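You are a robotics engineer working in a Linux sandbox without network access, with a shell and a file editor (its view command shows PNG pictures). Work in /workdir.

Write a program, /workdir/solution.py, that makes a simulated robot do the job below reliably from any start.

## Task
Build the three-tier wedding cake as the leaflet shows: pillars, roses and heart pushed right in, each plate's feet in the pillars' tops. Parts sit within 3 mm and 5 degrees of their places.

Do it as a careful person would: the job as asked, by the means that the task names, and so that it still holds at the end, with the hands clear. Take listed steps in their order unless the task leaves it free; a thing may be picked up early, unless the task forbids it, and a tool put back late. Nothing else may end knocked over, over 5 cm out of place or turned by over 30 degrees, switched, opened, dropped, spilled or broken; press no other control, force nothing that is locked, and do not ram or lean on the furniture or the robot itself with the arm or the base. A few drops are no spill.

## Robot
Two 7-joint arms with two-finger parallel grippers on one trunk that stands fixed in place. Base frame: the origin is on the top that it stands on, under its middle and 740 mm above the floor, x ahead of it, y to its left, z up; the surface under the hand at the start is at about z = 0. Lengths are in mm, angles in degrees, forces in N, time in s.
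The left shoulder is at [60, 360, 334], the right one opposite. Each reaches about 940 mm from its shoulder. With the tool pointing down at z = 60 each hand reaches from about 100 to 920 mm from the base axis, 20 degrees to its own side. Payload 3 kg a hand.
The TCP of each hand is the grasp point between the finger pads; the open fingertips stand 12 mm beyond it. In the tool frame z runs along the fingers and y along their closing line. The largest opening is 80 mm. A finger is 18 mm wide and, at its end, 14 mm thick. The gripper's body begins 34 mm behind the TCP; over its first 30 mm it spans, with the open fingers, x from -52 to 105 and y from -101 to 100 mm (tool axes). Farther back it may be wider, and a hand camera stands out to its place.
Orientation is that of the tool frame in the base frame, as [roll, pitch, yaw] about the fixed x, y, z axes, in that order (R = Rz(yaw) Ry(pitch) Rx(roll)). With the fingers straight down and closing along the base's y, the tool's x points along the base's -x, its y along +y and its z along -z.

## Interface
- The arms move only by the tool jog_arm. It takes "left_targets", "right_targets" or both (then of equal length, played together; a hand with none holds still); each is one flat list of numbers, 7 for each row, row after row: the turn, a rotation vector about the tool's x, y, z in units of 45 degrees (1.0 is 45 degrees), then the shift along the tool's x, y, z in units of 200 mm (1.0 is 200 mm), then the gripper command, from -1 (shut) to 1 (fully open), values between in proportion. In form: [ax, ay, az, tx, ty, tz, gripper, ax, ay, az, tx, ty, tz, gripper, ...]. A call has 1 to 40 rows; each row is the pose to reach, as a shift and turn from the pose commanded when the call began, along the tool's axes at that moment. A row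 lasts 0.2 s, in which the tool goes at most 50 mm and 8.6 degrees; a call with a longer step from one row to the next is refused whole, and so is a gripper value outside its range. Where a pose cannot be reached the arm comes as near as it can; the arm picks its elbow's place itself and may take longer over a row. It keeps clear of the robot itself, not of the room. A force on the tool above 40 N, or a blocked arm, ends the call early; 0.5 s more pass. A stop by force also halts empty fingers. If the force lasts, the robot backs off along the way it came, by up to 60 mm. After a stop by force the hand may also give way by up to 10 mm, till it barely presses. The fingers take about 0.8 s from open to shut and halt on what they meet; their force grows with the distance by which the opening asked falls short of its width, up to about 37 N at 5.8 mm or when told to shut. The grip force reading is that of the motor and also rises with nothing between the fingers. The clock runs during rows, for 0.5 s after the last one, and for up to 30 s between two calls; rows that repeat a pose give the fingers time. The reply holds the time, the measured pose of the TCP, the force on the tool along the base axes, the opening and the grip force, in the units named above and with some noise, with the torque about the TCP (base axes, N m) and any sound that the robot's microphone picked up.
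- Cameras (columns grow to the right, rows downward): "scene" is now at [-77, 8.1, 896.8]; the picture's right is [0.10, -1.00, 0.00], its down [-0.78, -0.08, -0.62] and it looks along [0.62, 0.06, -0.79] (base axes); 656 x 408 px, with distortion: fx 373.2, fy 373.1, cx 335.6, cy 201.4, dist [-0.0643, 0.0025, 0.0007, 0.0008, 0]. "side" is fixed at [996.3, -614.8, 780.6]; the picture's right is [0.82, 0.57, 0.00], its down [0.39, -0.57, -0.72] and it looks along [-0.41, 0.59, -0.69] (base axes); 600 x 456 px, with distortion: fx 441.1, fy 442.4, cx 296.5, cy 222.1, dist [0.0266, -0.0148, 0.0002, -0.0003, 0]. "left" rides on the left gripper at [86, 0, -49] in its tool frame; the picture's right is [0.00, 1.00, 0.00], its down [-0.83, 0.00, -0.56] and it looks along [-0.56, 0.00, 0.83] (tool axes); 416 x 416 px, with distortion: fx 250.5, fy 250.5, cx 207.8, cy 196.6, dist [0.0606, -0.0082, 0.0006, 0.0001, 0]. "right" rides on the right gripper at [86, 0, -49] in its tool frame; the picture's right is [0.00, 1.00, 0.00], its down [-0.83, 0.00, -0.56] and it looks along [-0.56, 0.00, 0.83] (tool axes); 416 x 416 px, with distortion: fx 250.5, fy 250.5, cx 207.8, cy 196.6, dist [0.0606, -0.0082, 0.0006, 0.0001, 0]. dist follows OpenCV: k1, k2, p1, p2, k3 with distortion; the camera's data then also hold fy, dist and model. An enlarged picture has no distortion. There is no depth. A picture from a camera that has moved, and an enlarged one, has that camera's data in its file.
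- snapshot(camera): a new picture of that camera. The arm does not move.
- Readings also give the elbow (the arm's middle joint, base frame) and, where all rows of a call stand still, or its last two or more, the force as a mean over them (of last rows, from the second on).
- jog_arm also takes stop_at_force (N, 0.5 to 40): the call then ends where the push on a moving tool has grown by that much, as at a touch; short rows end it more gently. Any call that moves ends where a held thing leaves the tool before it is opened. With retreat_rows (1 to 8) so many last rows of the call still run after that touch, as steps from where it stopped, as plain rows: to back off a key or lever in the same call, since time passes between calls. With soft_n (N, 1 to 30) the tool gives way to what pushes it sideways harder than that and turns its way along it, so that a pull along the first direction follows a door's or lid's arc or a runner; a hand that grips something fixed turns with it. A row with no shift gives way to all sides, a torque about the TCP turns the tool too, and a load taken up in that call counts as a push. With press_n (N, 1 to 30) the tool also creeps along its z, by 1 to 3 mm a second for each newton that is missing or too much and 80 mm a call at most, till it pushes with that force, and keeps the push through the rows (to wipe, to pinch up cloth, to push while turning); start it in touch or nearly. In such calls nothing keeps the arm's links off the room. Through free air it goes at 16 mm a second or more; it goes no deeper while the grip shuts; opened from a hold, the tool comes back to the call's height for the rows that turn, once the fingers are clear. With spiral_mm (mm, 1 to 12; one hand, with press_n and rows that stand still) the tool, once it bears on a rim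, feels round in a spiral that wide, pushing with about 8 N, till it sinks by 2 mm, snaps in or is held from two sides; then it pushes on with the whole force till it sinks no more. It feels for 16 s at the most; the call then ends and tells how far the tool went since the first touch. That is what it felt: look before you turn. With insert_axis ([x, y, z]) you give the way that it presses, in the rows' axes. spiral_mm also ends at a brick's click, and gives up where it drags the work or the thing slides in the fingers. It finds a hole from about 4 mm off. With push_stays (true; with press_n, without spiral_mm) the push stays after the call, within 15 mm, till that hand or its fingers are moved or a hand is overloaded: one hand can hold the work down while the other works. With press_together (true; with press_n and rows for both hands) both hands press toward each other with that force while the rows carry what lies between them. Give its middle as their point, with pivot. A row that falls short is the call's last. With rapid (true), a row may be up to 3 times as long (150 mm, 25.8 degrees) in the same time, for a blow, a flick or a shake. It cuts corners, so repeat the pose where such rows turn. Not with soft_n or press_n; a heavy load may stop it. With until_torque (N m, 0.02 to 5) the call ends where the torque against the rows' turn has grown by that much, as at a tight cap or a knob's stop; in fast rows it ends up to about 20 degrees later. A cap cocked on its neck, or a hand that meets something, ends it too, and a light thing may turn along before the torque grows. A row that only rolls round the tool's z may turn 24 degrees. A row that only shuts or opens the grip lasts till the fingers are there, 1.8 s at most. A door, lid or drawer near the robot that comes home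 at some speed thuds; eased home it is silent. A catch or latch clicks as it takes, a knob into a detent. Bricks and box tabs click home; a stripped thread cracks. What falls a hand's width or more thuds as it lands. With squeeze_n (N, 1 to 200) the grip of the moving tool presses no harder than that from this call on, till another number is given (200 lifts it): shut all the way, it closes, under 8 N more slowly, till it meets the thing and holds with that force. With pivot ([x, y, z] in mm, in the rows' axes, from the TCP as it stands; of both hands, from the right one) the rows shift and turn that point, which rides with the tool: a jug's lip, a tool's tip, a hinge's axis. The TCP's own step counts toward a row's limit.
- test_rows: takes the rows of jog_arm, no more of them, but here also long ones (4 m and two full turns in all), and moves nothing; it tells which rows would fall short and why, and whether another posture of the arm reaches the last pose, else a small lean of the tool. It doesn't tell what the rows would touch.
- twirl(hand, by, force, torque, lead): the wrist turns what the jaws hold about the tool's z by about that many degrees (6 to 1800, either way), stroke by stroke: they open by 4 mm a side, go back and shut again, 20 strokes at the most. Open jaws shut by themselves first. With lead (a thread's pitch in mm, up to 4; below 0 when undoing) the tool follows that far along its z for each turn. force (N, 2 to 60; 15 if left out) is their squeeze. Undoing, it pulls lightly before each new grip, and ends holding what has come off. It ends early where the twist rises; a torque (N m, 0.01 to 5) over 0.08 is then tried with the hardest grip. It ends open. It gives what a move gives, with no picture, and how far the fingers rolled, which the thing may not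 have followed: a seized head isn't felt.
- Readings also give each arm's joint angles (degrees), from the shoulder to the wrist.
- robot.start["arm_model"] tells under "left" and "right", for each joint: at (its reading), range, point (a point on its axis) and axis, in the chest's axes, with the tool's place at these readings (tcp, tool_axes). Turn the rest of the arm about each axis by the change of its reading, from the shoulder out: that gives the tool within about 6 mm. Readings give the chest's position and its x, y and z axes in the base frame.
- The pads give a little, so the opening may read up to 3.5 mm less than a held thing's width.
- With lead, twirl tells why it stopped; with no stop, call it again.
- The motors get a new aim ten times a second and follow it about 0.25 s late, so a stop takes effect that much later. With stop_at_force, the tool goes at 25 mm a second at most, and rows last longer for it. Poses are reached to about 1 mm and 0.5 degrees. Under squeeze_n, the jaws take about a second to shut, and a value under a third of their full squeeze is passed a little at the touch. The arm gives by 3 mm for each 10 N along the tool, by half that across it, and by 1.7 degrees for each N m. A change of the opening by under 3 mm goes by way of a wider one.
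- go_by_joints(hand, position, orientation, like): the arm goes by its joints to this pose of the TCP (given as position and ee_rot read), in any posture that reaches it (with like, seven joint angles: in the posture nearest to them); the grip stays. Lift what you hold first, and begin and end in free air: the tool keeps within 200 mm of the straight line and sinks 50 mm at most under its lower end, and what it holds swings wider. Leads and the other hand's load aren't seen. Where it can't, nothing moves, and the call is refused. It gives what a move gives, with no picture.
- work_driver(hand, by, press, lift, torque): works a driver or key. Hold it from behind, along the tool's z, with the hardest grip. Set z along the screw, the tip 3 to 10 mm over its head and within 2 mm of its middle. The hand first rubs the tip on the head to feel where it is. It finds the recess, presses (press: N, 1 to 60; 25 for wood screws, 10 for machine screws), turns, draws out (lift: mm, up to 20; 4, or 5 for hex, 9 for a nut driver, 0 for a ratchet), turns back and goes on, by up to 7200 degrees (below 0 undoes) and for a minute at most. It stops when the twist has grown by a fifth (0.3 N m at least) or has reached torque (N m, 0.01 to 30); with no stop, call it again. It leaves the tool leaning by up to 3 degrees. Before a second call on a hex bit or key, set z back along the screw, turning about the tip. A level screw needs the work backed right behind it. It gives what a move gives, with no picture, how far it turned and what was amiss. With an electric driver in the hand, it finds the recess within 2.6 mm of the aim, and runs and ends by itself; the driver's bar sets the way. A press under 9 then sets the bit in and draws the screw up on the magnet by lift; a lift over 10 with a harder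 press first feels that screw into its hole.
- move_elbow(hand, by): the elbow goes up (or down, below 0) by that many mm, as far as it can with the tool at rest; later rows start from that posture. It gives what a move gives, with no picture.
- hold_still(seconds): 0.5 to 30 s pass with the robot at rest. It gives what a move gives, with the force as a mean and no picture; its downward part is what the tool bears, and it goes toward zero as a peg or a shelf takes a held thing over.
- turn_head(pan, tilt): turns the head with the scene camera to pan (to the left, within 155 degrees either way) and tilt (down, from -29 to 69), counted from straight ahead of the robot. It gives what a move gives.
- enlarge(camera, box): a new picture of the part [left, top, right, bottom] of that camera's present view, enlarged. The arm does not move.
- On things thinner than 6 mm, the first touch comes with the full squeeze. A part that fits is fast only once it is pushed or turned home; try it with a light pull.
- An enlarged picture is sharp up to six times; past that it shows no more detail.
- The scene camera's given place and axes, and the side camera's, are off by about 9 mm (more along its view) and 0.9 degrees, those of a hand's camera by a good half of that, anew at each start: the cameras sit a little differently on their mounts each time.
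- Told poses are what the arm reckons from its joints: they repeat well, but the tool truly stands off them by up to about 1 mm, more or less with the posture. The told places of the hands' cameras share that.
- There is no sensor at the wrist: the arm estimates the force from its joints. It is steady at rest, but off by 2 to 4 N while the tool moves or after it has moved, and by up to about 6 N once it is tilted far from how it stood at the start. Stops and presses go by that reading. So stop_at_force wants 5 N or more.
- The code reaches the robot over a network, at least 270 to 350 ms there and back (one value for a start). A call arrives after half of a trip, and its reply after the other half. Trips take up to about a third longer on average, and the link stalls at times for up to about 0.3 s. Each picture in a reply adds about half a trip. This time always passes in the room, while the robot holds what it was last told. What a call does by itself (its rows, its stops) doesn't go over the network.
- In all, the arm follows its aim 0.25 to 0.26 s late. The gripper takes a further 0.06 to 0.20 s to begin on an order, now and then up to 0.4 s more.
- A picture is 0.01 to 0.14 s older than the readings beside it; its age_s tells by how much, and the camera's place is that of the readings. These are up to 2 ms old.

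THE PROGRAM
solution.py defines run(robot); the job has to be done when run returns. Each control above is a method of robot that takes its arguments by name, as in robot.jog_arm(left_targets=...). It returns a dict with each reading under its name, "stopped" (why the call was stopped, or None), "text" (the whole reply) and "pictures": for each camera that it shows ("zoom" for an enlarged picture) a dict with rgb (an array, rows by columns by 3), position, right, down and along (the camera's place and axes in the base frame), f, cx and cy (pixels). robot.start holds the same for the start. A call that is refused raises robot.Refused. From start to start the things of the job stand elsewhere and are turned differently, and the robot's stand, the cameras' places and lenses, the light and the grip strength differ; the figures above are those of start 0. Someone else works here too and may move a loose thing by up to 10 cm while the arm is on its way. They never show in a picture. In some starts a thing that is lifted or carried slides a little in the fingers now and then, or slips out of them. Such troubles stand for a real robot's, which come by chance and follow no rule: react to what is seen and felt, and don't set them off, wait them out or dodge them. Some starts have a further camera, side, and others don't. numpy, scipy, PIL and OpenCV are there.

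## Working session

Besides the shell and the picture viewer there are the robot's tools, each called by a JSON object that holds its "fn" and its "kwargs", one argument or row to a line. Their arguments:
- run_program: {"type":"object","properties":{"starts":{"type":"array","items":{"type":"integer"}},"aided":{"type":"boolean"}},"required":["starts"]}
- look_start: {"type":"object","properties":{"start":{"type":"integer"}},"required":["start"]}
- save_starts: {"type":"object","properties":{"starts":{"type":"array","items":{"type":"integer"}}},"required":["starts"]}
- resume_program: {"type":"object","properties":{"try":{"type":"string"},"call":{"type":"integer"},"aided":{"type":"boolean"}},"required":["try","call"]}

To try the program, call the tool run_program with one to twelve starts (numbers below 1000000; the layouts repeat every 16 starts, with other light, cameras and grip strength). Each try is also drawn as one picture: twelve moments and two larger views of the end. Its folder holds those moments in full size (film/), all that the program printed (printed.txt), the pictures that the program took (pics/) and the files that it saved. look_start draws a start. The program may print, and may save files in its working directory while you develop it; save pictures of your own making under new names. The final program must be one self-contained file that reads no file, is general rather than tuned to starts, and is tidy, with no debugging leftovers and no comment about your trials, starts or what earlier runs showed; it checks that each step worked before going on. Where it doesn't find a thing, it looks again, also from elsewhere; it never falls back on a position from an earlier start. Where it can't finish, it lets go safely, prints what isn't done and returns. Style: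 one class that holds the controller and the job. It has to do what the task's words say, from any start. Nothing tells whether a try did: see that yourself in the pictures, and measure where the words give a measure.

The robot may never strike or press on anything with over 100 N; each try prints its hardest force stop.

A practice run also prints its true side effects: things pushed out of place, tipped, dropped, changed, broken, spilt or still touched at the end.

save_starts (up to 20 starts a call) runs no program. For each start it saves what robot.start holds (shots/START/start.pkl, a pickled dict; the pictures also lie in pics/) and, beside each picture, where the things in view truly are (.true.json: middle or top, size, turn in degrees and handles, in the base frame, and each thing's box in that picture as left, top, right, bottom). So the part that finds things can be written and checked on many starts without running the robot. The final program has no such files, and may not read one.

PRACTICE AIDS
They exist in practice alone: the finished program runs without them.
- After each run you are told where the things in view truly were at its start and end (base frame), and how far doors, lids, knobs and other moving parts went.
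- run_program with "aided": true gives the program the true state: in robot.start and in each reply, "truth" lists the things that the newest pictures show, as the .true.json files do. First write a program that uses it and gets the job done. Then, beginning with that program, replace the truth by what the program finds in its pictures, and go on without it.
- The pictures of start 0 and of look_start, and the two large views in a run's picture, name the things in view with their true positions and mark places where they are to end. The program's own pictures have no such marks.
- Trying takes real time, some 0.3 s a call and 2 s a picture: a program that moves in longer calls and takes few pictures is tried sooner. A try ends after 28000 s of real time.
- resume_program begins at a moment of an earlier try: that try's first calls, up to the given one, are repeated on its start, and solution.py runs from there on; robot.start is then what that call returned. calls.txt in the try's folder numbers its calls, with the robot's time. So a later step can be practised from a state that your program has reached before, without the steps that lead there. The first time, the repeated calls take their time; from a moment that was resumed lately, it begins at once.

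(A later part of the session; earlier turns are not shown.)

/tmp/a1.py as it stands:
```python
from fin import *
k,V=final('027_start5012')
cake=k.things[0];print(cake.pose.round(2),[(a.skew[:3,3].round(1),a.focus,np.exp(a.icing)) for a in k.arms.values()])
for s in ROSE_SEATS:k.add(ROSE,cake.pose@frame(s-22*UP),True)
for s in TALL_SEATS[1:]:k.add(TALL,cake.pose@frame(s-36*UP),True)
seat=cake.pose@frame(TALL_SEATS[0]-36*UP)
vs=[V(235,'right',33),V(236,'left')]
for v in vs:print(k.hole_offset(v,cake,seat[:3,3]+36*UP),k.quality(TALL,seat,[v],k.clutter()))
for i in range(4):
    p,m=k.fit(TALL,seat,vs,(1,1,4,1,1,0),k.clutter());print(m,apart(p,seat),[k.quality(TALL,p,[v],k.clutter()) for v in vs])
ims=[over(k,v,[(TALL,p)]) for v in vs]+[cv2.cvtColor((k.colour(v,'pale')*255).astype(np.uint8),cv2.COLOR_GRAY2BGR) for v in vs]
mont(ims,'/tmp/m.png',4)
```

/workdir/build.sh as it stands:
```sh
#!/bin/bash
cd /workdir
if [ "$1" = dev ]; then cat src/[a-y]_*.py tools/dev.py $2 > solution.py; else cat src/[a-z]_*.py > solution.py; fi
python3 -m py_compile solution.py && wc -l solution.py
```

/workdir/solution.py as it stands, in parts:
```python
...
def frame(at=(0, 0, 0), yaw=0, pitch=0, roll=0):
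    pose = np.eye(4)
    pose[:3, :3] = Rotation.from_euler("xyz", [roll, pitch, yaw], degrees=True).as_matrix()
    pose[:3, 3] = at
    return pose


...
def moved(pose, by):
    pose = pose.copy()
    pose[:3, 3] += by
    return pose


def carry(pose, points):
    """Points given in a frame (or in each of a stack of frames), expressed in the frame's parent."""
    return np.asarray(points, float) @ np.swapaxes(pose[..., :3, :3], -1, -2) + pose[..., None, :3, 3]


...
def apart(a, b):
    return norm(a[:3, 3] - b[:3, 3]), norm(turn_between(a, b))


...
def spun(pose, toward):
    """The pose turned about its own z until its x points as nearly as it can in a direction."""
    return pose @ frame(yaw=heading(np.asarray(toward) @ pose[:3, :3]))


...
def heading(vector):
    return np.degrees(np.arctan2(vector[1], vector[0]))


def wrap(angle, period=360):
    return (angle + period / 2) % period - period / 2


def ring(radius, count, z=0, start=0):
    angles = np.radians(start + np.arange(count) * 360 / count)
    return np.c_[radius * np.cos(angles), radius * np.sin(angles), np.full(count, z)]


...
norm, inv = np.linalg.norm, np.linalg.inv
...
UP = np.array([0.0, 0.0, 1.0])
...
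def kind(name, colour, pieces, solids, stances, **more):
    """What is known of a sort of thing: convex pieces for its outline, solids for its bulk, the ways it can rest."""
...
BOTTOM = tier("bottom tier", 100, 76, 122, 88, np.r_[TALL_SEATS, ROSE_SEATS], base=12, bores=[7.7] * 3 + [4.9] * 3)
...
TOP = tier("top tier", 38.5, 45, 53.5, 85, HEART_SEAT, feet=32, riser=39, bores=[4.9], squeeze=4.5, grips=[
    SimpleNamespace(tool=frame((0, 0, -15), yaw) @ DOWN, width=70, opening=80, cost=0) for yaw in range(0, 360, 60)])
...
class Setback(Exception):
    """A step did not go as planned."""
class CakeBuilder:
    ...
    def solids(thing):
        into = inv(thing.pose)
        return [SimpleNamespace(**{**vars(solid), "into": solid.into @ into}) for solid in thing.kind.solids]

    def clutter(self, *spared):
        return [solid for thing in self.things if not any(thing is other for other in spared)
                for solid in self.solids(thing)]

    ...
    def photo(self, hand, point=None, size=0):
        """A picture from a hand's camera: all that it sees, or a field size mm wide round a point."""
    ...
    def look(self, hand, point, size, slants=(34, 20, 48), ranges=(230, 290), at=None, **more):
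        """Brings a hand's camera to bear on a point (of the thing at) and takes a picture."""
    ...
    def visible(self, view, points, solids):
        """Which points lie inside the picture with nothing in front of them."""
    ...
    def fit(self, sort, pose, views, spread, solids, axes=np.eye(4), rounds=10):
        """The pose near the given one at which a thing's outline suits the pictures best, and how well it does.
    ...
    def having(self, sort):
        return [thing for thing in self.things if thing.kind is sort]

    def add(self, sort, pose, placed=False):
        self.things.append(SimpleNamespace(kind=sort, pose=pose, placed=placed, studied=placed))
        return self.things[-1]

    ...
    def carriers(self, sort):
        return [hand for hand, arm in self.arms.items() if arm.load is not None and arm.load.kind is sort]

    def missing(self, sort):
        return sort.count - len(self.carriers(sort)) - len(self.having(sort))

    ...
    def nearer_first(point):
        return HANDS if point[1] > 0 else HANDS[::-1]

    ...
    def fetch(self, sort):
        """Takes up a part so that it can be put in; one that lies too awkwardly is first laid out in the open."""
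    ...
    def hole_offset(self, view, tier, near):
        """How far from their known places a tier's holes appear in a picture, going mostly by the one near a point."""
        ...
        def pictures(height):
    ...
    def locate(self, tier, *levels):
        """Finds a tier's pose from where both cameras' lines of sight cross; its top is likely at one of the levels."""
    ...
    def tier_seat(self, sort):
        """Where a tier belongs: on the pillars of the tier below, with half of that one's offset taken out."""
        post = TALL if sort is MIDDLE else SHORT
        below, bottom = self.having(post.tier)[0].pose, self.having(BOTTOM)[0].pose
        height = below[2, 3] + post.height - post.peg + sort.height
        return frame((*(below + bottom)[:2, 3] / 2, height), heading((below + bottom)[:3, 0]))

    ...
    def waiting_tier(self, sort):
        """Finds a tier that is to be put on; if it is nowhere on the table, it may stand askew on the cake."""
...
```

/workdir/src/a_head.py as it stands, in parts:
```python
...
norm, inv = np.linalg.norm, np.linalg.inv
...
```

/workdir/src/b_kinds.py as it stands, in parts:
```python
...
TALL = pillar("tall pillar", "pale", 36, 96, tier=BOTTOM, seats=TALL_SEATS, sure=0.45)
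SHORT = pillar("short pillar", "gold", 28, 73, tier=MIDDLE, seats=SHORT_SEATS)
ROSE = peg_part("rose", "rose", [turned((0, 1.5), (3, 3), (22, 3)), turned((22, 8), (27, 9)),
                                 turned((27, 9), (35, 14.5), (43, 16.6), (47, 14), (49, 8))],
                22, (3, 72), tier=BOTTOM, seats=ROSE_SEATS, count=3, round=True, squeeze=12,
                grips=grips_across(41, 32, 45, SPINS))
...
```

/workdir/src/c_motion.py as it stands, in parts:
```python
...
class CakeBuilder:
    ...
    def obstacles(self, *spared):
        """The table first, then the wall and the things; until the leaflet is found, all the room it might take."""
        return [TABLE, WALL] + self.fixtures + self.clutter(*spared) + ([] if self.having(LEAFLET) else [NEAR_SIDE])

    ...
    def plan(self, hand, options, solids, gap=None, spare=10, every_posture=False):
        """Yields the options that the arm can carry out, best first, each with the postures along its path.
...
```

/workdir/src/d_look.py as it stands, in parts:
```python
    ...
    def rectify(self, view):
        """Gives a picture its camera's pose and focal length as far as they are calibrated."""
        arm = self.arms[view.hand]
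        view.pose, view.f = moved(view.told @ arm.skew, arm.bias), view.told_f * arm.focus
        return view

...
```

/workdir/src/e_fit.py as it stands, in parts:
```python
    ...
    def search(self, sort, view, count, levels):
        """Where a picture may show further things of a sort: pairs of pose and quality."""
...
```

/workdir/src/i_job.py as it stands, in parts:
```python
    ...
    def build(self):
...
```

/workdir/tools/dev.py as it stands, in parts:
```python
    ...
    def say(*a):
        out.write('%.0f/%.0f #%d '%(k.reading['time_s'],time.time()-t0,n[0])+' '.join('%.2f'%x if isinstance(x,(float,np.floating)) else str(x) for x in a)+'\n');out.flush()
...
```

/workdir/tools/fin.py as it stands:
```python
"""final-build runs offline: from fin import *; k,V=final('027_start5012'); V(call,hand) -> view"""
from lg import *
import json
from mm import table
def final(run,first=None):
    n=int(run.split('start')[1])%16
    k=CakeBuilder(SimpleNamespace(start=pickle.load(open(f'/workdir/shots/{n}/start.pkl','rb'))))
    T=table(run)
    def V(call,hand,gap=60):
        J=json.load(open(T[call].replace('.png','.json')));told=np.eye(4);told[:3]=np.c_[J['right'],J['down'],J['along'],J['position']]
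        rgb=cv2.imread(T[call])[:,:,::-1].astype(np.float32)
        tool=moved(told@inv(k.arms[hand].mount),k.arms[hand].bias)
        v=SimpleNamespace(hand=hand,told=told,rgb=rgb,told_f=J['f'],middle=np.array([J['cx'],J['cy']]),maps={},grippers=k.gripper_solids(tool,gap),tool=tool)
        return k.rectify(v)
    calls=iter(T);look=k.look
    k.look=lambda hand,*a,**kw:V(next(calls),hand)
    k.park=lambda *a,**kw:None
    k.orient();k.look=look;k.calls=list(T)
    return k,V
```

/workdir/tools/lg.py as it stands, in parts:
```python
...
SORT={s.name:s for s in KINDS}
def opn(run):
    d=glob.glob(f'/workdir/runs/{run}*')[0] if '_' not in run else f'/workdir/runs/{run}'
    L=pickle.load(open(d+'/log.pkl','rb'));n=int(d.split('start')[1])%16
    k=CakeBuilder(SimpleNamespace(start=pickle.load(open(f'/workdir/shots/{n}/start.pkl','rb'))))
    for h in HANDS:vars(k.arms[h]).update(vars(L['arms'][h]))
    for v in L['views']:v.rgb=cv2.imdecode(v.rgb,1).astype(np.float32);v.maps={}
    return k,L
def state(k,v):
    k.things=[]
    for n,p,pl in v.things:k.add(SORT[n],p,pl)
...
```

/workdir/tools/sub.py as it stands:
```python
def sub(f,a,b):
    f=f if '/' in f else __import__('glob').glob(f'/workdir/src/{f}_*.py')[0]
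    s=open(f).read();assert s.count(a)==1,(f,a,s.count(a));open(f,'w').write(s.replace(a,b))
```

View /tmp/m1.png

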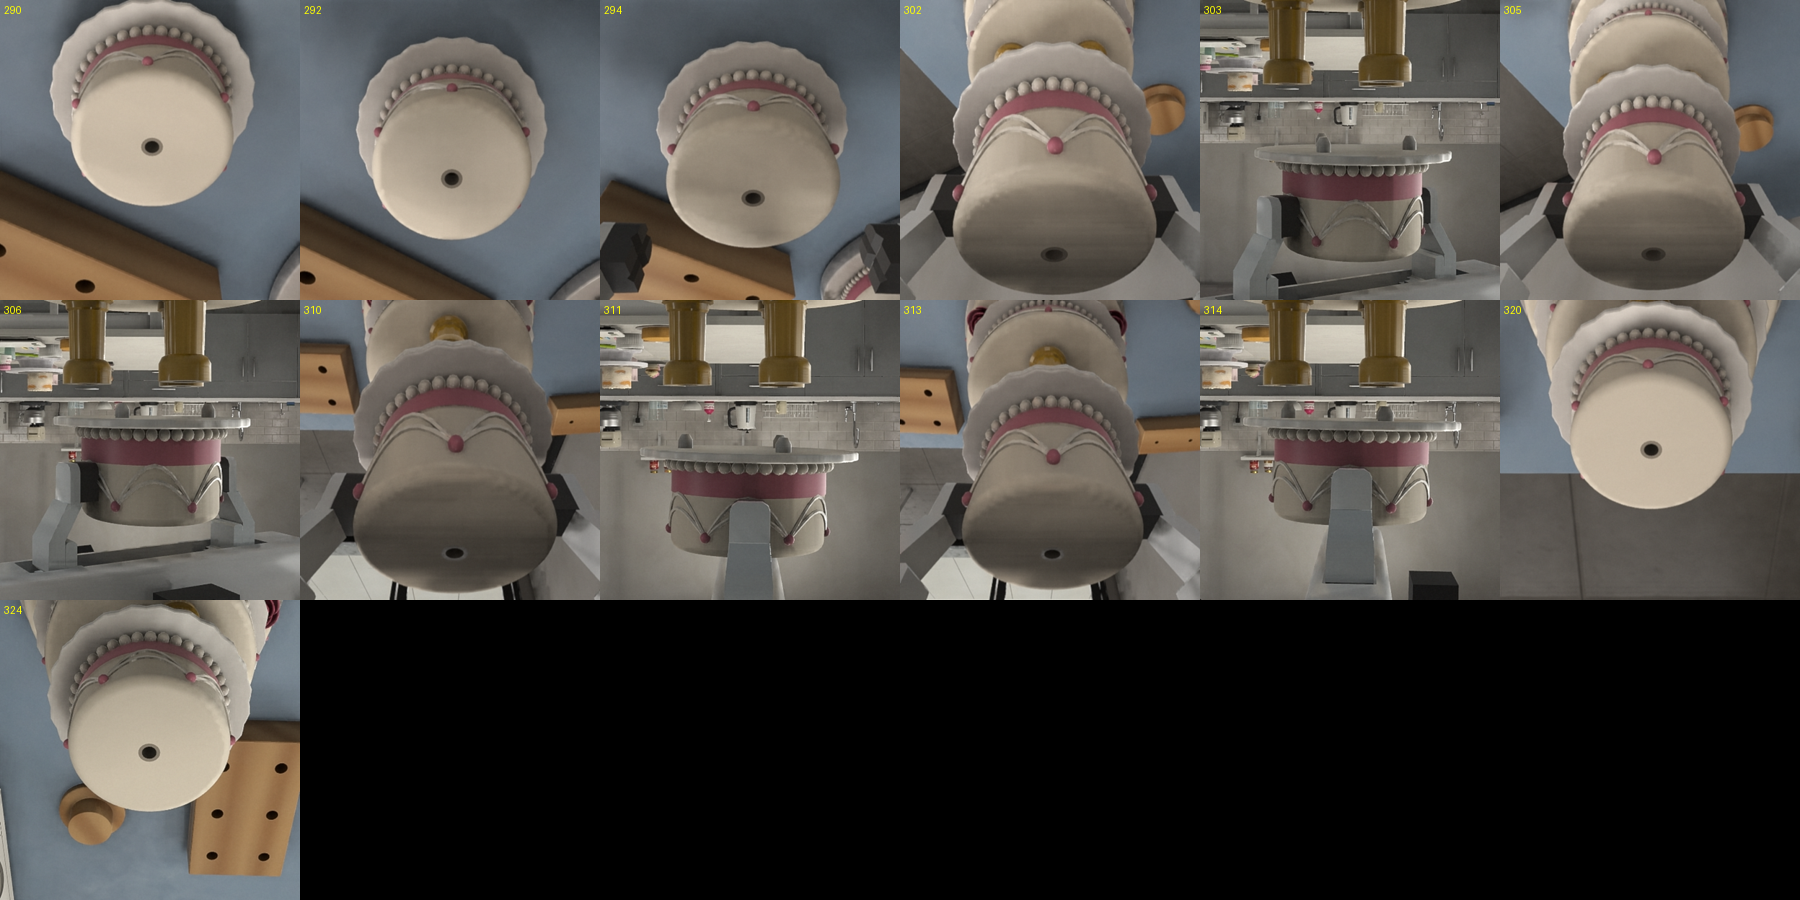

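View /tmp/m.png

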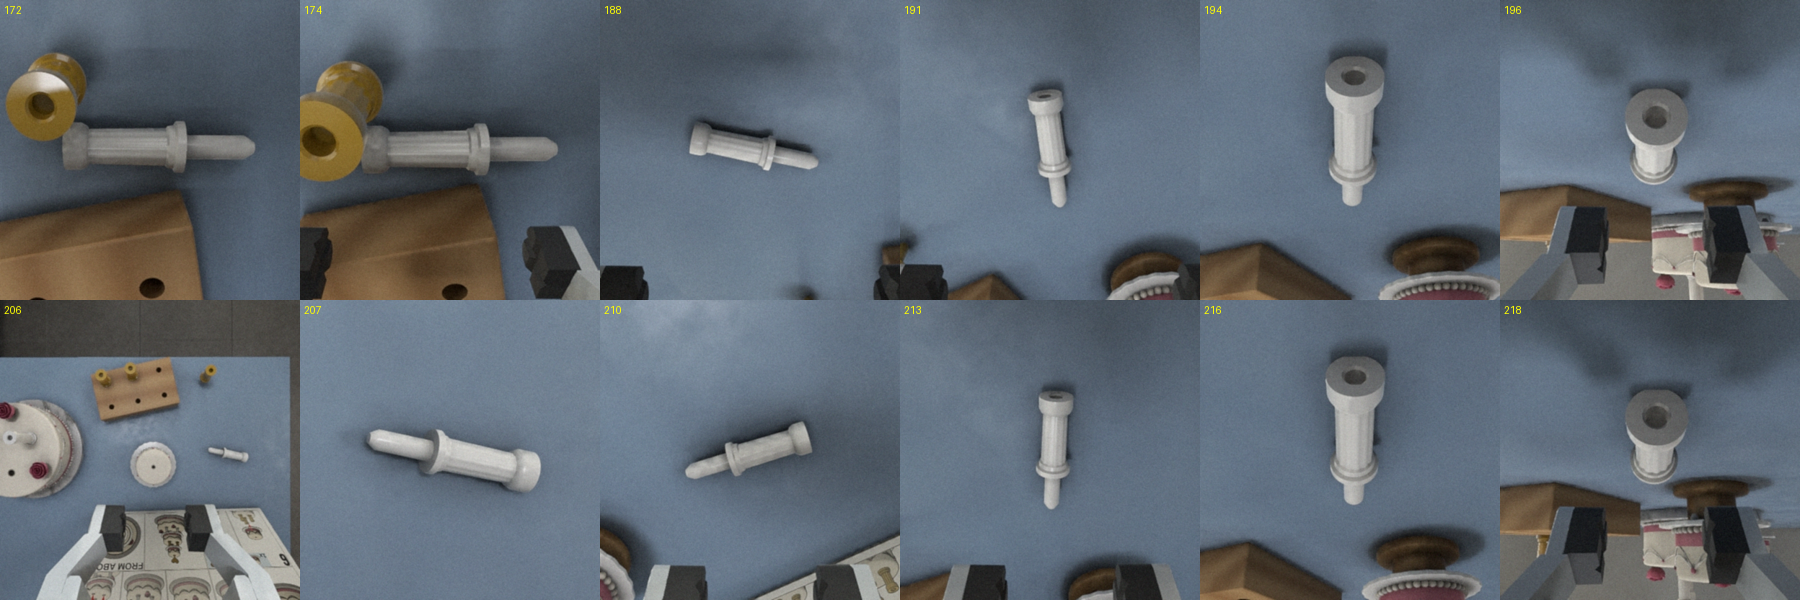

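```bash
cd /workdir && grep -h ' offset' runs/02[1-6]_*/trace.txt | python3 -c "
import sys,re,numpy as np
v=[];n=0
for l in sys.stdin:
    m=re.search(r'\[(.*)\]',l)
    if m:v.append(np.array(m[1].split(),float))
    else:n+=1
r=np.linalg.norm(v,axis=1);print(len(v),n,np.sort(r)[-15:].round(1),np.median(r))"; cat tools/sub.py
```

```text
715 181 [2.9 3.  3.1 3.1 3.2 3.3 3.3 3.4 3.6 3.6 3.7 3.8 4.2 4.2 4.5] 0.5220153254455274
def sub(f,a,b):
    f=f if '/' in f else __import__('glob').glob(f'/workdir/src/{f}_*.py')[0]
    s=open(f).read();assert s.count(a)==1,(f,a,s.count(a));open(f,'w').write(s.replace(a,b))
```

```bash
cd /workdir && grep ' offset' runs/02[1-6]_*/trace.txt | python3 -c "
import sys,re,numpy as np
for l in sys.stdin:
    m=re.search(r'\[(.*)\]',l)
    if m and np.linalg.norm(np.array(m[1].split(),float))>2.3:print(l[5:].strip())
" | head -50
```

```text
025_start219/trace.txt:250/250 #82  offset left [1.13 2.48 0.  ]
025_start219/trace.txt:250/250 #82  offset right [0.79 3.03 0.  ]
025_start219/trace.txt:252/256 #85  offset left [1.03 2.91 0.  ]
025_start219/trace.txt:252/256 #85  offset right [0.83 3.12 0.  ]
025_start219/trace.txt:261/270 #90  offset left [0.59 2.79 0.  ]
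025_start219/trace.txt:261/270 #90  offset right [0.4  2.93 0.  ]
025_start219/trace.txt:343/373 #126  offset right [0.29 2.3  0.  ]
025_start219/trace.txt:346/378 #129  offset right [0.37 2.33 0.  ]
025_start219/trace.txt:355/389 #134  offset right [0.52 2.66 0.  ]
025_start219/trace.txt:380/419 #150  offset left [-0.28  2.34  0.  ]
025_start219/trace.txt:389/429 #155  offset right [0.51 2.38 0.  ]
025_start219/trace.txt:411/452 #168  offset right [0.15 2.61 0.  ]
025_start219/trace.txt:411/452 #168  offset left [0.04 2.87 0.  ]
025_start219/trace.txt:414/457 #171  offset right [0.27 2.74 0.  ]
025_start219/trace.txt:414/457 #171  offset left [0.08 2.83 0.  ]
025_start219/trace.txt:632/748 #263  offset right [3.29 0.23 0.  ]
025_start219/trace.txt:632/748 #263  offset left [ 3.66 -0.9   0.  ]
025_start219/trace.txt:635/753 #266  offset right [3.33 0.2  0.  ]
025_start219/trace.txt:635/753 #266  offset left [ 2.16 -2.92  0.  ]
025_start219/trace.txt:637/759 #269  offset right [3.37 0.26 0.  ]
025_start219/trace.txt:637/759 #269  offset left [ 2.16 -2.92  0.  ]
025_start219/trace.txt:671/821 #288  offset right [ 1.48 -2.51  0.  ]
025_start219/trace.txt:671/821 #288  offset left [ 1.01 -2.35  0.  ]
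025_start219/trace.txt:674/827 #291  offset right [ 0.98 -2.36  0.  ]
025_start219/trace.txt:674/827 #291  offset left [ 1.09 -2.47  0.  ]
026_start309/trace.txt:265/346 #139  offset left [-0.67 -2.79  0.  ]
026_start309/trace.txt:268/352 #142  offset left [-0.68 -2.79  0.  ]
026_start309/trace.txt:277/367 #147  offset left [-0.82 -4.47  0.  ]
026_start309/trace.txt:343/464 #181  offset left [-0.74 -2.47  0.  ]
026_start309/trace.txt:346/471 #184  offset left [-0.78 -2.59  0.  ]
026_start314/trace.txt:236/321 #117  offset right [2.49 0.05 0.  ]
026_start314/trace.txt:239/325 #120  offset right [2.48 0.04 0.  ]
026_start314/trace.txt:274/375 #139  offset right [ 3.7  -0.39  0.  ]
026_start314/trace.txt:277/381 #142  offset right [ 4.15 -0.89  0.  ]
026_start314/trace.txt:285/395 #147  offset right [ 4.05 -1.08  0.  ]
```

```bash
cd /workdir && cp -r src /tmp/src_027 && cat > /tmp/ed.py <<'E'
from sub import sub
sub('b','''    more = {"faces": [], "grips": [], "count": 1, "sure": 0.3, "round": False, "peg": 0, **more}''',
'''    more = {"faces": [], "grips": [], "count": 1, "sure": 0.3, "slender": 5, "round": False, "peg": 0, **more}''')
sub('b','''round=False, squeeze=12,
''','''round=False, squeeze=12, slender=15,
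''')
sub('e','''                marks.append(typical * min(1, filled / 0.7) * min(1, 5 * pinned[0] / pinned[1], len(core) / 18))''',
'''                whole = min(1, sort.slender * pinned[0] / pinned[1], len(core) / 18)
                marks.append(typical * min(1, filled / 0.7) * whole)''')
sub('d','''        return self.photo(hand, point, size)

''','''        return self.photo(hand, point, size)

    def look_twice(self, point, size, at):
        """Pictures of a point from both hands' cameras, whose lines of sight cross there."""
        views, yaws = [], np.r_[0:360:20]
        for hand in self.nearer_first(point)[::-1]:
            views.append(self.look(hand, point, size, (34, 45, 25), (260, 330), at, yaws=yaws))
            yaws = heading(views[-1].pose[:3, 2]) + np.r_[70:300:20]
        return views

''')
sub('h','''        sort, views, yaws = tier.kind, [], np.r_[0:360:20]
        for hand in self.nearer_first(tier.pose[:3, 3])[::-1]:
            views.append(self.look(hand, tier.pose[:3, 3], 2.6 * sort.plate, (34, 45, 25), (260, 330), tier, yaws=yaws))
            yaws = heading(views[-1].pose[:3, 2]) + np.r_[70:300:20]
''','''        sort, views = tier.kind, self.look_twice(tier.pose[:3, 3], 2.6 * tier.kind.plate, tier)
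''')
sub('h','''    def confirm(self, sort):
        """Checks that a tier which was just let go stands with its feet in the pillars' tops."""
        seat = self.tier_seat(sort)
        tier = self.add(sort, seat)
        self.locate(tier, seat[2, 3])
        turn = heading(tier.pose[:3, 0]) - heading(seat[:3, 0])
        tier.pose = tier.pose @ frame(yaw=wrap(turn, 60 if sort is TOP else 120) - turn)
        if np.greater(apart(tier.pose, seat), (2.5, 4)).any():
            raise Setback(f"the {sort.name} does not sit on its pillars")
        if sort is TOP:
            tier.pose = spun(tier.pose, self.having(BOTTOM)[0].pose[:3, 0])
        tier.placed = True
''','''    def check_tier(self, tier):
        """Whether a tier that was just located stands with its feet in the pillars' tops; it then counts as placed."""
        seat = self.tier_seat(tier.kind)
        turn = heading(tier.pose[:3, 0]) - heading(seat[:3, 0])
        pose = tier.pose @ frame(yaw=wrap(turn, 60 if tier.kind is TOP else 120) - turn)
        if np.less(apart(pose, seat), (2.5, 4)).all():
            tier.pose = spun(pose, self.having(BOTTOM)[0].pose[:3, 0]) if tier.kind is TOP else pose
            tier.placed = True
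        return tier.placed

    def confirm(self, sort):
        """Looks whether a tier that was just let go is in its place."""
        tier = self.add(sort, self.tier_seat(sort))
        self.locate(tier, tier.pose[2, 3])
        if not self.check_tier(tier):
            raise Setback(f"the {sort.name} does not sit on its pillars")
''')
sub('h','''        self.locate(tier, *[stance[2, 3] for stance in sort.stances])''','''        self.locate(tier, *[pose[2, 3] for pose in sort.stances + [self.tier_seat(sort)]])''')
sub('h','''        tier = self.waiting_tier(sort)
        found, seat''','''        tier = self.waiting_tier(sort)
        if self.check_tier(tier):
            return
        found, seat''')
sub('g','''    def insertions(self, hand, sort, grasp, gap):''','''    def free_holes(self, sort):
        into = inv(self.having(sort.tier)[0].pose)
        filled = [carry(into @ thing.pose, [sort.peg * UP])[0] for thing in self.having(sort) if thing.placed]
        return [socket for socket in sort.seats if all(norm(socket - other) > 10 for other in filled)]

    def insertions(self, hand, sort, grasp, gap):''')
sub('g','''        tier, options = self.having(sort.tier)[0], []
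        filled = [carry(inv(tier.pose) @ thing.pose, [sort.peg * UP])[0] for thing in self.having(sort) if thing.placed]
        free = [socket for socket in sort.seats if all(norm(socket - other) > 10 for other in filled)]
''','''        tier, free, options = self.having(sort.tier)[0], self.free_holes(sort), []
''')
sub('g','''    def hole_offset(self, view, tier, near):
        """How far from their known places a tier's holes appear in a picture, going mostly by the one near a point."""
''','''    def hole_offset(self, view, tier, near, solids):
        """How far from their known places a tier's open holes appear, going mostly by the one near a point."""
''')
sub('g','''            if rim.max() > 0.75:''','''            if rim.max() > 0.75 and self.visible(view, socket + ring(bore, 12), solids).mean() > 0.6:''')
sub('g','''            for view in views:
                offset = self.hole_offset(view, tier, hole)
''','''            part = SimpleNamespace(kind=sort, pose=moved(tier.pose @ work.seat, (sort.peg + height) * UP))
            for view in views:
                offset = self.hole_offset(view, tier, hole, self.clutter(tier) + self.solids(part))
''')
sub('g','''        if tier.kind is BOTTOM:
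            views = pictures(-sort.peg)[0]
        else:
            views = [self.photo(eye, hole, 2 * sort.length) for eye in eyes]
        pose, mark = self.fit(sort, seat, views, (1, 1, 4, 1, 1, 0 if sort.round else 4), self.clutter())
        shift, angle = apart(pose, seat)
        if mark < 0.15 or shift > 2.5 or angle > 4.5:
            if mark > 0.15:
                self.add(sort, frame(pose[:3, 3], heading(pose[:3, 0]))).studied = True
            raise Setback(f"the {sort.name} does not sit in its place")
        self.add(sort, tier.pose @ work.seat, placed=True)

    def mount_part(self, sort):
        if not self.carriers(sort):
            self.fetch(sort)
''','''        if not self.check_part(sort, *pictures(-sort.peg)):
            raise Setback(f"the {sort.name} does not sit in its place")

    def check_part(self, sort, views, seat):
        """Whether pictures show a part right in its seat; it then counts as placed, and as loose if it is not quite."""
        pose, mark = self.fit(sort, seat, views, (1, 1, 4, 1, 1, 0 if sort.round else 4), self.clutter())
        sits = mark > 0.2 and np.less(apart(pose, seat), (2.5, 4.5)).all()
        if mark > 0.2:
            self.add(sort, seat if sits else frame(pose[:3, 3], heading(pose[:3, 0])), sits).studied = True
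        return sits

    def review(self, sort):
        """Whether a part that is missing turns out to sit in one of the holes that were taken to be free."""
        tier = self.having(sort.tier)[0]
        views = self.look_twice(tier.pose[:3, 3] + 20 * UP, 2 * tier.kind.radius + 50, tier)
        return any(self.missing(sort) and self.check_part(sort, views, tier.pose @ frame(socket - sort.peg * UP, 90))
                   for socket in self.free_holes(sort))

    def mount_part(self, sort):
        if not self.carriers(sort):
            if self.setbacks and self.missing(sort) and self.review(sort):
                return
            self.fetch(sort)
''')
E
PYTHONPATH=tools python3 /tmp/ed.py && ./build.sh && awk 'length>120' solution.py; grep -n "hole_offset" tools/dev.py tools/fake2.py
```

```text
1748 solution.py
tools/dev.py:54:    wrapm('hole_offset',lambda r,v,*a:say(' offset',v.hand,r))
tools/fake2.py:27:    k.orient=lambda:None;k.scan=lambda *a:None;k.fit=lambda s,p,*a,**kw:(p,.8);k.quality=lambda *a:.8;k.hole_offset=lambda *a:np.zeros(3);k.locate=lambda t,*a,f=k.locate:[k.look(h,t.pose[:3,3],200,(34,45,25),(260,330),t) for h in k.nearer_first(t.pose[:3,3])[::-1]]
```

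```bash
cd /workdir && cat > /tmp/a3.py <<'E'
from lg import *
import collections
R=collections.defaultdict(list);O=[]
for run in sys.argv[1:]:
    k,L=opn(run)
    for f in L['fits']:
        if f['who'] not in('gauge','insert') or f['sort']=='top tier':continue
        sort=SORT[f['sort']];vs=[L['views'][j] for j in f['views']];state(k,vs[0]);tier=k.having(sort.tier)[0]
        for v in vs:k.rectify(v)
        hole=f['pose'][:3,3].copy();hole[2]=tier.pose[2,3]
        for v in vs:
            a=k.hole_offset(v,tier,hole,[]);b=k.hole_offset(v,tier,hole,k.clutter(tier)+k.solids(SimpleNamespace(kind=sort,pose=f['pose'])))
            if (a is None)!=(b is None) or a is not None and norm(a-b)>0.5:print(run,f['who'],sort.name,v.n,v.hand,a,b)
            O.append(b is None)
        if f['who']=='insert':
            for s2 in (ROSE,TALL,SHORT):
                if s2.tier is sort.tier:
                    for s in k.free_holes(s2):
                        seat=tier.pose@frame(s-s2.peg*UP,90)
                        if norm((seat-f['pose'])[:2,3])>10:
                            p,m=k.fit(s2,seat,vs,(1,1,4,1,1,0),k.clutter()+k.solids(SimpleNamespace(kind=sort,pose=f['pose'])));R[s2.name].append(m)
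        for v in vs:v.maps={}
for n,r in R.items():print(n,len(r),np.sort(r)[-6:])
print(np.mean(O))
E
PYTHONPATH=$PYTHONPATH:tools python3 /tmp/a3.py 026_start309 026_start314 026_start304 026_start318 023_start212 023_start217
```

```text
rose 18 [0. 0. 0. 0. 0. 0.]
tall pillar 72 [0.01 0.01 0.02 0.03 0.03 0.05]
short pillar 18 [0. 0. 0. 0. 0. 0.]
0.23901098901098902
```

```bash
cd /workdir && cat >> /tmp/a1.py <<'E'
print('now',[k.hole_offset(v,cake,seat[:3,3]+36*UP,k.clutter(cake)+k.solids(SimpleNamespace(kind=TALL,pose=seat))) for v in vs])
E
sed -i 's/k.hole_offset(v,cake,seat\[:3,3\]+36\*UP),/k.hole_offset(v,cake,seat[:3,3]+36*UP,[]),/' /tmp/a1.py; PYTHONPATH=$PYTHONPATH:tools python3 /tmp/a1.py | tail -1
cat > /tmp/x.py <<'E'
def DEV(k):
    done=set();cp=k.check_part;cf=k.confirm
    def check_part(sort,views,seat):
        n=sum(t.placed for t in k.having(sort))
        if n==sort.count-1 and sort.name not in done:
            done.add(sort.name);k.say('FAKE FAIL',sort.name);return False
        return cp(sort,views,seat)
    def confirm(sort):
        if sort.name not in done:
            done.add(sort.name);k.say('FAKE FAIL',sort.name);raise Setback('fake')
        cf(sort)
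    k.check_part=check_part;k.confirm=confirm
    k.build()
E
./build.sh dev /tmp/x.py
```

```text
now [None, None]
1833 solution.py
```

{"fn": "run_program", "kwargs": {
  "starts": [5012,1008,409],
  "aided": true
}}

```text
start 5012: the program ran to its end; ended at 1215 s after 526 calls; force stops 0; side effects: none; picture: runs/028_start5012/film.png
truly, at the start (base frame, mm): middle cake tier middle [519.0, 349.0, 62.0], turned 124.0 degrees; top cake tier middle [579.0, -197.0, 57.0], turned 90.0 degrees; heart topper middle [701.0, 542.0, 60.0], turned 98.0 degrees; tall white pillar middle [738.0, -289.0, 13.0], turned 91.0 degrees; short gold pillar middle [787.0, -323.0, 37.0], turned 114.0 degrees; sugar rose middle [727.0, 351.0, 47.0], turned 98.0 degrees; tall white pillar middle [727.0, -162.0, 56.0], turned 103.0 degrees; short gold pillar middle [786.0, -149.0, 53.0], turned 103.0 degrees; sugar rose middle [718.0, 415.0, 47.0], turned 98.0 degrees; tall white pillar middle [713.0, -100.0, 56.0], turned 103.0 degrees; short gold pillar middle [772.0, -87.0, 53.0], turned 103.0 degrees; sugar rose middle [710.0, 478.0, 47.0], turned 98.0 degrees; wedding cake leaflet middle [362.0, -259.0, 133.0], turned 91.0 degrees; narrow wooden riser middle [579.0, -197.0, 18.0], turned 90.0 degrees; bottom cake tier middle [615.0, 100.0, 44.0], turned 90.0 degrees; flower block middle [714.0, 446.0, 22.0], turned 98.0 degrees
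truly, at the end (base frame, mm): middle cake tier middle [615.0, 100.0, 174.0], turned 88.0 degrees; top cake tier middle [615.0, 100.0, 273.0], turned 89.0 degrees; heart topper middle [701.0, 541.0, 60.0], turned 98.0 degrees; tall white pillar middle [567.0, 101.0, 100.0], turned 120.0 degrees; short gold pillar middle [583.0, 101.0, 216.0], turned 127.0 degrees; sugar rose middle [694.0, 100.0, 91.0], turned 83.0 degrees; tall white pillar middle [639.0, 141.0, 100.0], turned 133.0 degrees; short gold pillar middle [632.0, 128.0, 216.0], turned 120.0 degrees; sugar rose middle [575.0, 31.0, 91.0], turned 53.0 degrees; tall white pillar middle [639.0, 58.0, 100.0], turned 119.0 degrees; short gold pillar middle [630.0, 72.0, 216.0], turned 116.0 degrees; sugar rose middle [576.0, 168.0, 91.0], turned 73.0 degrees; wedding cake leaflet middle [362.0, -259.0, 133.0], turned 91.0 degrees
Setback: the rose does not sit in its place
Setback: there is no room to take the tall pillar this way
Setback: the tall pillar does not sit in its place
Setback: fake
Setback: the short pillar does not sit in its place
Setback: fake
Setback: the top tier cannot be reached
Setback: the top tier cannot be reached
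Setback: the top tier cannot be reached
Setback: the top tier cannot be reached
Setback: the top tier cannot be reached
Setback: the top tier cannot be reached
Setback: the top tier cannot be reached
Setback: the top tier cannot be reached
Setback: the top tier cannot be reached
Giving up: the top tier cannot be reached
Not done: top tier, heart

start 1008: the program ran to its end; ended at 1126 s after 510 calls; force stops 0; side effects: none; picture: runs/028_start1008/film.png
truly, at the start (base frame, mm): middle cake tier middle [501.0, 390.0, 62.0], turned 110.0 degrees; top cake tier middle [517.0, -131.0, 57.0], turned 102.0 degrees; heart topper middle [695.0, 487.0, 60.0], turned 92.0 degrees; tall white pillar middle [733.0, -332.0, 13.0], turned -105.0 degrees; short gold pillar middle [807.0, -311.0, 37.0], turned -36.0 degrees; sugar rose middle [701.0, 295.0, 47.0], turned 92.0 degrees; tall white pillar middle [722.0, -202.0, 56.0], turned 82.0 degrees; short gold pillar middle [782.0, -210.0, 53.0], turned 82.0 degrees; sugar rose middle [699.0, 359.0, 47.0], turned 92.0 degrees; tall white pillar middle [731.0, -140.0, 56.0], turned 82.0 degrees; short gold pillar middle [790.0, -148.0, 53.0], turned 82.0 degrees; sugar rose middle [697.0, 423.0, 47.0], turned 92.0 degrees; wedding cake leaflet middle [293.0, -147.0, 133.0], turned 86.0 degrees; narrow wooden riser middle [517.0, -131.0, 18.0], turned 102.0 degrees; bottom cake tier middle [615.0, 100.0, 44.0], turned 90.0 degrees; flower block middle [698.0, 391.0, 22.0], turned 92.0 degrees
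truly, at the end (base frame, mm): middle cake tier middle [615.0, 101.0, 174.0], turned 90.0 degrees; top cake tier middle [615.0, 101.0, 273.0], turned 90.0 degrees; heart topper middle [695.0, 487.0, 60.0], turned 92.0 degrees; tall white pillar middle [567.0, 100.0, 100.0], turned 30.0 degrees; short gold pillar middle [583.0, 100.0, 216.0], turned 11.0 degrees; sugar rose middle [575.0, 169.0, 91.0], turned 76.0 degrees; tall white pillar middle [639.0, 142.0, 100.0], turned 97.0 degrees; short gold pillar middle [631.0, 129.0, 216.0], turned 112.0 degrees; sugar rose middle [694.0, 100.0, 91.0], turned 76.0 degrees; tall white pillar middle [639.0, 59.0, 100.0], turned 97.0 degrees; short gold pillar middle [630.0, 73.0, 216.0], turned 97.0 degrees; sugar rose middle [576.0, 32.0, 91.0], turned 47.0 degrees
Setback: the rose does not sit in its place
Setback: the tall pillar does not sit in its place
Setback: fake
Setback: the short pillar does not sit in its place
Setback: fake
Setback: the top tier cannot be reached
Setback: the top tier cannot be reached
Setback: the top tier cannot be reached
Setback: the top tier cannot be reached
Setback: the top tier cannot be reached
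Setback: the top tier cannot be reached
Setback: the top tier cannot be reached
Setback: the top tier cannot be reached
Setback: the top tier cannot be reached
Giving up: the top tier cannot be reached
Not done: top tier, heart

start 409: the program ran to its end; ended at 1083 s after 489 calls; force stops 0; side effects: none; picture: runs/028_start409/film.png
truly, at the start (base frame, mm): middle cake tier middle [456.0, 402.0, 62.0], turned 83.0 degrees; top cake tier middle [542.0, -102.0, 57.0], turned 93.0 degrees; heart topper middle [773.0, 517.0, 60.0], turned 73.0 degrees; tall white pillar middle [668.0, -250.0, 56.0], turned 93.0 degrees; short gold pillar middle [728.0, -247.0, 53.0], turned 93.0 degrees; sugar rose middle [717.0, 334.0, 47.0], turned 73.0 degrees; tall white pillar middle [664.0, -187.0, 56.0], turned 93.0 degrees; short gold pillar middle [724.0, -184.0, 53.0], turned 93.0 degrees; sugar rose middle [735.0, 395.0, 47.0], turned 73.0 degrees; tall white pillar middle [661.0, -124.0, 56.0], turned 93.0 degrees; short gold pillar middle [721.0, -121.0, 53.0], turned 93.0 degrees; sugar rose middle [754.0, 456.0, 47.0], turned 73.0 degrees; pillar block middle [694.0, -186.0, 22.0], turned 93.0 degrees; narrow wooden riser middle [542.0, -102.0, 18.0], turned 93.0 degrees; wedding cake leaflet middle [353.0, -82.0, 133.0], turned 96.0 degrees
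truly, at the end (base frame, mm): middle cake tier middle [616.0, 151.0, 174.0], turned 90.0 degrees; top cake tier middle [616.0, 151.0, 273.0], turned 90.0 degrees; heart topper middle [773.0, 517.0, 60.0], turned 73.0 degrees; tall white pillar middle [639.0, 109.0, 100.0], turned 138.0 degrees; short gold pillar middle [632.0, 178.0, 216.0], turned 122.0 degrees; sugar rose middle [694.0, 150.0, 91.0], turned 74.0 degrees; tall white pillar middle [567.0, 150.0, 100.0], turned 122.0 degrees; short gold pillar middle [584.0, 150.0, 216.0], turned 92.0 degrees; sugar rose middle [575.0, 82.0, 91.0], turned 42.0 degrees; tall white pillar middle [639.0, 191.0, 100.0], turned 124.0 degrees; short gold pillar middle [631.0, 123.0, 216.0], turned 108.0 degrees; sugar rose middle [575.0, 218.0, 91.0], turned 59.0 degrees; wide wooden riser middle [456.0, 402.0, 18.0], turned 83.0 degrees
Setback: the rose does not sit in its place
Setback: the tall pillar does not sit in its place
Setback: fake
Setback: the short pillar does not sit in its place
Setback: fake
Setback: the top tier cannot be reached
Setback: the top tier cannot be reached
Setback: the top tier cannot be reached
Setback: the top tier cannot be reached
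Setback: the top tier cannot be reached
Setback: the top tier cannot be reached
Setback: the top tier cannot be reached
Setback: the top tier cannot be reached
Setback: the top tier cannot be reached
Giving up: the top tier cannot be reached
Not done: top tier, heart
```

```bash
cd /workdir && cat > /tmp/ed.py <<'E'
from sub import sub
sub('h','''        return self.plan(hand, options, self.obstacles(), gap=80)''','''        return self.plan(hand, options, self.obstacles(*self.having(TOP)), gap=80)''')
E
PYTHONPATH=tools python3 /tmp/ed.py; cat tools/mkresume.py; grep -n -A14 'FAKE FAIL top' runs/028_start409/trace.txt | cut -c1-170; grep -A22 'FAKE FAIL tall' runs/028_start1008/trace.txt | cut -c1-170; grep ' fit .* check_part' runs/028*/trace.txt | cut -c1-170 | awk '{print $1,$6,$7,$8,$9,$10,$11,$12}' | grep -v 'q 0.[4-9]'
```

```text
"""mkresume.py RUN VIEW -> /tmp/resume.py (state at that picture, hands empty); then ./build.sh dev "/tmp/resume.py exp.py" and resume at the printed call"""
import sys,pickle,base64,numpy as np
L=pickle.load(open(f'/workdir/runs/{sys.argv[1]}/log.pkl','rb'));v=L['views'][int(sys.argv[2])]
for a in L['arms'].values():a.camera=dict(a.camera,rgb=np.zeros((416,1),np.uint8))
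ov=[L['views'][i] for i in getattr(v,'over',[])[:3] if i>=0]
S=dict(arms=L['arms'],things=v.things,aims=getattr(v,'aims',None),overviews=ov,fixtures=getattr(v,'fixtures',[]))
open('/tmp/resume.py','w').write('RESUME=%r\n'%base64.b64encode(pickle.dumps(S)).decode());print('call',v.call,v.stack,[(n,p) for n,_,p in v.things if p][-1:])
637:779/1394 #382 FAKE FAIL top tier
638-779/1394 #382 SETBACK fake
639-779/1394 #382 RECOVER
640-782/1399 #383   . jog r 14 [ 605.1 -149.9  389.6] t145.5 y-59.5 lag [0.86 0.14] F [ 2.3  2.  -0.7] gap 80.00 0.10 
641-782/1401 #384   photo 156 right ['scan', 'tour', 'look']
642-789/1410 #385   . jog l 25 [583.1 278.8 390.6] t146.0 y30.3 lag [0.49 0.23] F [-1.9 -1.3 -1.6] gap 59.90 0.10 
643-789/1412 #386   photo 157 left ['scan', 'tour', 'look']
644-793/1417 #387   . jog r 12 [ 524.9 -201.3  417.2] t170.6 y0.3 lag [0.52 0.17] F [ 0.1  0.5 -0.2] gap 80.00 0.00 
645-793/1419 #388   photo 158 right ['scan', 'tour', 'look']
646-796/1423 #389   . jog l 8 [677.8 129.9 330.8] t145.8 y0.2 lag [0.54 0.25] F [-0.8  2.3  0.3] gap 59.90 0.00 
647-796/1424 #390   photo 159 left ['scan', 'tour', 'look']
648-796/1426 #391   photo 160 left ['survey', 'scan', 'take_stock']
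649-796/1426 #391  fit 141 take_stock top tier [160] q 0.33 [473.8 376.1  85. ] t0.0 y180.0 d [-1.5 -1.5  0. ] a0.0
650-800/1430 #392   . jog l 8 [423.3 109.1 330.6] t145.9 y30.3 lag [0.22 0.12] F [-1.2  0.7 -0.6] gap 59.90 0.00 
651-800/1432 #393   photo 161 left ['scan', 'tour', 'look']
422/734 #223 FAKE FAIL tall pillar
422/734 #223 SETBACK the tall pillar does not sit in its place
422/734 #223 RECOVER
428/740 #224   . jog r 17 [581.5  49.3 278.7] t179.0 y-120.3 lag [0.26 0.12] F [-0.2  0.1  1.3] gap 33.40 0.00 
430/743 #225   . go_ r 0 [581.9  49.4 279.1] t179.1 y-120.3 lag [0.41 0.06] F [ 1.   1.  -0.9] gap 33.40 0.10 
430/745 #226   photo 88 right ['review', 'look_twice', 'look']
430/745 #226  park right
436/753 #227   . jog r 24 [ 339.5 -529.7  420. ] t179.8 y179.9 lag [0.58 0.22] F [ 0.6  1.5 -2.1] gap 33.40 0.00 
438/756 #228   . go_ r 0 [ 339.8 -530.1  420.1] t179.9 y-180.0 lag [0.24 0.1 ] F [ 0.3  1.2 -0.7] gap 33.40 0.00 
441/759 #229   . jog l 8 [668.5 132.9 283.7] t179.7 y30.1 lag [1.28 0.26] F [ 1.4 -1.2 -0.2] gap 44.90 0.00 
441/761 #230   photo 89 left ['review', 'look_twice', 'look']
441/761 #230  fit 79 check_part tall pillar [88, 89] q 0.36 [567.4  99.9  51.2] t0.1 y-90.0 d [ 0.4 -0.1 -0.8] a0.1
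441/761 #230 ADD tall pillar [567.  100.1  52. ] t0.0 y-90.0 placed
441/761 #230  park left
448/769 #231   . jog l 27 [339.5 530.4 418.2] t179.6 y179.9 lag [1.96 0.42] F [ 2.2 -1.3 -0.2] gap 44.90 0.00 
455/784 #232   . jog r 33 [474.8 250.9 301. ] t170.1 y-100.1 lag [0.45 0.27] F [-0.2 -0.5 -1.8] gap 33.40 0.00 
457/786 #233   . go_ r 0 [474.4 250.8 301. ] t170.0 y-100.1 lag [0.26 0.35] F [-1.   0.7 -1.5] gap 33.40 0.10 
457/788 #234   photo 90 right ['locate', 'look_twice', 'look']
457/788 #234  park right
465/798 #235   . jog r 33 [ 339.9 -529.7  419.3] t180.0 y179.9 lag [0.73 0.1 ] F [ 3.1  0.  -0.7] gap 33.40 0.00 
467/801 #236   . go_ r 0 [ 340.2 -530.1  420. ] t179.8 y-179.8 lag [0.24 0.3 ] F [-0.1  1.1 -0.3] gap 33.40 0.00 
470/805 #237   . jog l 10 [446.  419.5 268.5] t179.5 y150.5 lag [1.52 0.33] F [ 1.5 -0.5  0.9] gap 44.90 0.10 
470/807 #238   photo 91 left ['locate', 'look_twice', 'look']
runs/028_start1008/trace.txt:441/761 tall pillar [88, 89] q 0.36 [567.4
runs/028_start409/trace.txt:371/649 tall pillar [81, 82] q 0.32 [567.4
runs/028_start5012/trace.txt:363/626 tall pillar [73, 74] q 0.33 [639.9
runs/028_start5012/trace.txt:484/846 tall pillar [89, 90] q 0.27 [567.7
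```

```bash
cd /workdir && sed -i 's/sits = mark > 0.2 and/sits = mark > 0.15 and/; s/        if mark > 0.2:\n//' src/g_pegs.py && sed -i 's/^        if mark > 0.2:$/        if mark > 0.15:/' src/g_pegs.py && grep -n 'mark > 0.15\|mark > 0.2' src/g_pegs.py; grep -n "photo .*'locate'" runs/028_start409/trace.txt | sed -n 7,12p; python3 tools/mkresume.py 028_start409 156; cat > /tmp/x.py <<'E'
def DEV(k):
    k.make_room=lambda:None
    k.add(TOP,k.tier_seat(TOP))
    k.build()
E
./build.sh dev "/tmp/resume.py /tmp/x.py"
```

```text
254:            if mark > 0.15:
313:        sits = mark > 0.15 and np.less(apart(pose, seat), (2.5, 4.5)).all()
314:        if mark > 0.15:
700:885/1578 #431   photo 181 right ['locate', 'look_twice', 'look']
704:897/1595 #434   photo 182 left ['locate', 'look_twice', 'look']
717:909/1612 #438   photo 183 right ['locate', 'look_twice', 'look']
722:920/1628 #442   photo 184 left ['locate', 'look_twice', 'look']
739:935/1651 #447   photo 186 right ['locate', 'look_twice', 'look']
743:944/1666 #450   photo 187 left ['locate', 'look_twice', 'look']
call 384 ['survey', 'scan', 'tour', 'look'] [('short pillar', np.True_)]
1825 solution.py
```

{"fn": "resume_program", "kwargs": {
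  "try": "028_start409",
  "call": 384,
  "aided": true
}}

```text
start 409: the program ran to its end; ended at 920 s after 58 calls; force stops 0; side effects: none; picture: runs/029_start409/film.png
truly, at the start (base frame, mm): middle cake tier middle [456.0, 402.0, 62.0], turned 83.0 degrees; top cake tier middle [542.0, -102.0, 57.0], turned 93.0 degrees; heart topper middle [773.0, 517.0, 60.0], turned 73.0 degrees; tall white pillar middle [668.0, -250.0, 56.0], turned 93.0 degrees; short gold pillar middle [728.0, -247.0, 53.0], turned 93.0 degrees; sugar rose middle [717.0, 334.0, 47.0], turned 73.0 degrees; tall white pillar middle [664.0, -187.0, 56.0], turned 93.0 degrees; short gold pillar middle [724.0, -184.0, 53.0], turned 93.0 degrees; sugar rose middle [735.0, 395.0, 47.0], turned 73.0 degrees; tall white pillar middle [661.0, -124.0, 56.0], turned 93.0 degrees; short gold pillar middle [721.0, -121.0, 53.0], turned 93.0 degrees; sugar rose middle [754.0, 456.0, 47.0], turned 73.0 degrees; pillar block middle [694.0, -186.0, 22.0], turned 93.0 degrees; narrow wooden riser middle [542.0, -102.0, 18.0], turned 93.0 degrees; wedding cake leaflet middle [353.0, -82.0, 133.0], turned 96.0 degrees
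truly, at the end (base frame, mm): middle cake tier middle [616.0, 151.0, 174.0], turned 90.0 degrees; top cake tier middle [616.0, 150.0, 273.0], turned 90.0 degrees; heart topper middle [616.0, 151.0, 317.0], turned 90.0 degrees; tall white pillar middle [639.0, 109.0, 100.0], turned 138.0 degrees; short gold pillar middle [632.0, 178.0, 216.0], turned 122.0 degrees; sugar rose middle [694.0, 150.0, 91.0], turned 74.0 degrees; tall white pillar middle [567.0, 150.0, 100.0], turned 122.0 degrees; short gold pillar middle [584.0, 150.0, 216.0], turned 91.0 degrees; sugar rose middle [575.0, 82.0, 91.0], turned 42.0 degrees; tall white pillar middle [639.0, 191.0, 100.0], turned 124.0 degrees; short gold pillar middle [631.0, 123.0, 216.0], turned 108.0 degrees; sugar rose middle [575.0, 218.0, 91.0], turned 59.0 degrees; wide wooden riser middle [456.0, 402.0, 18.0], turned 83.0 degrees
The cake is built.
```

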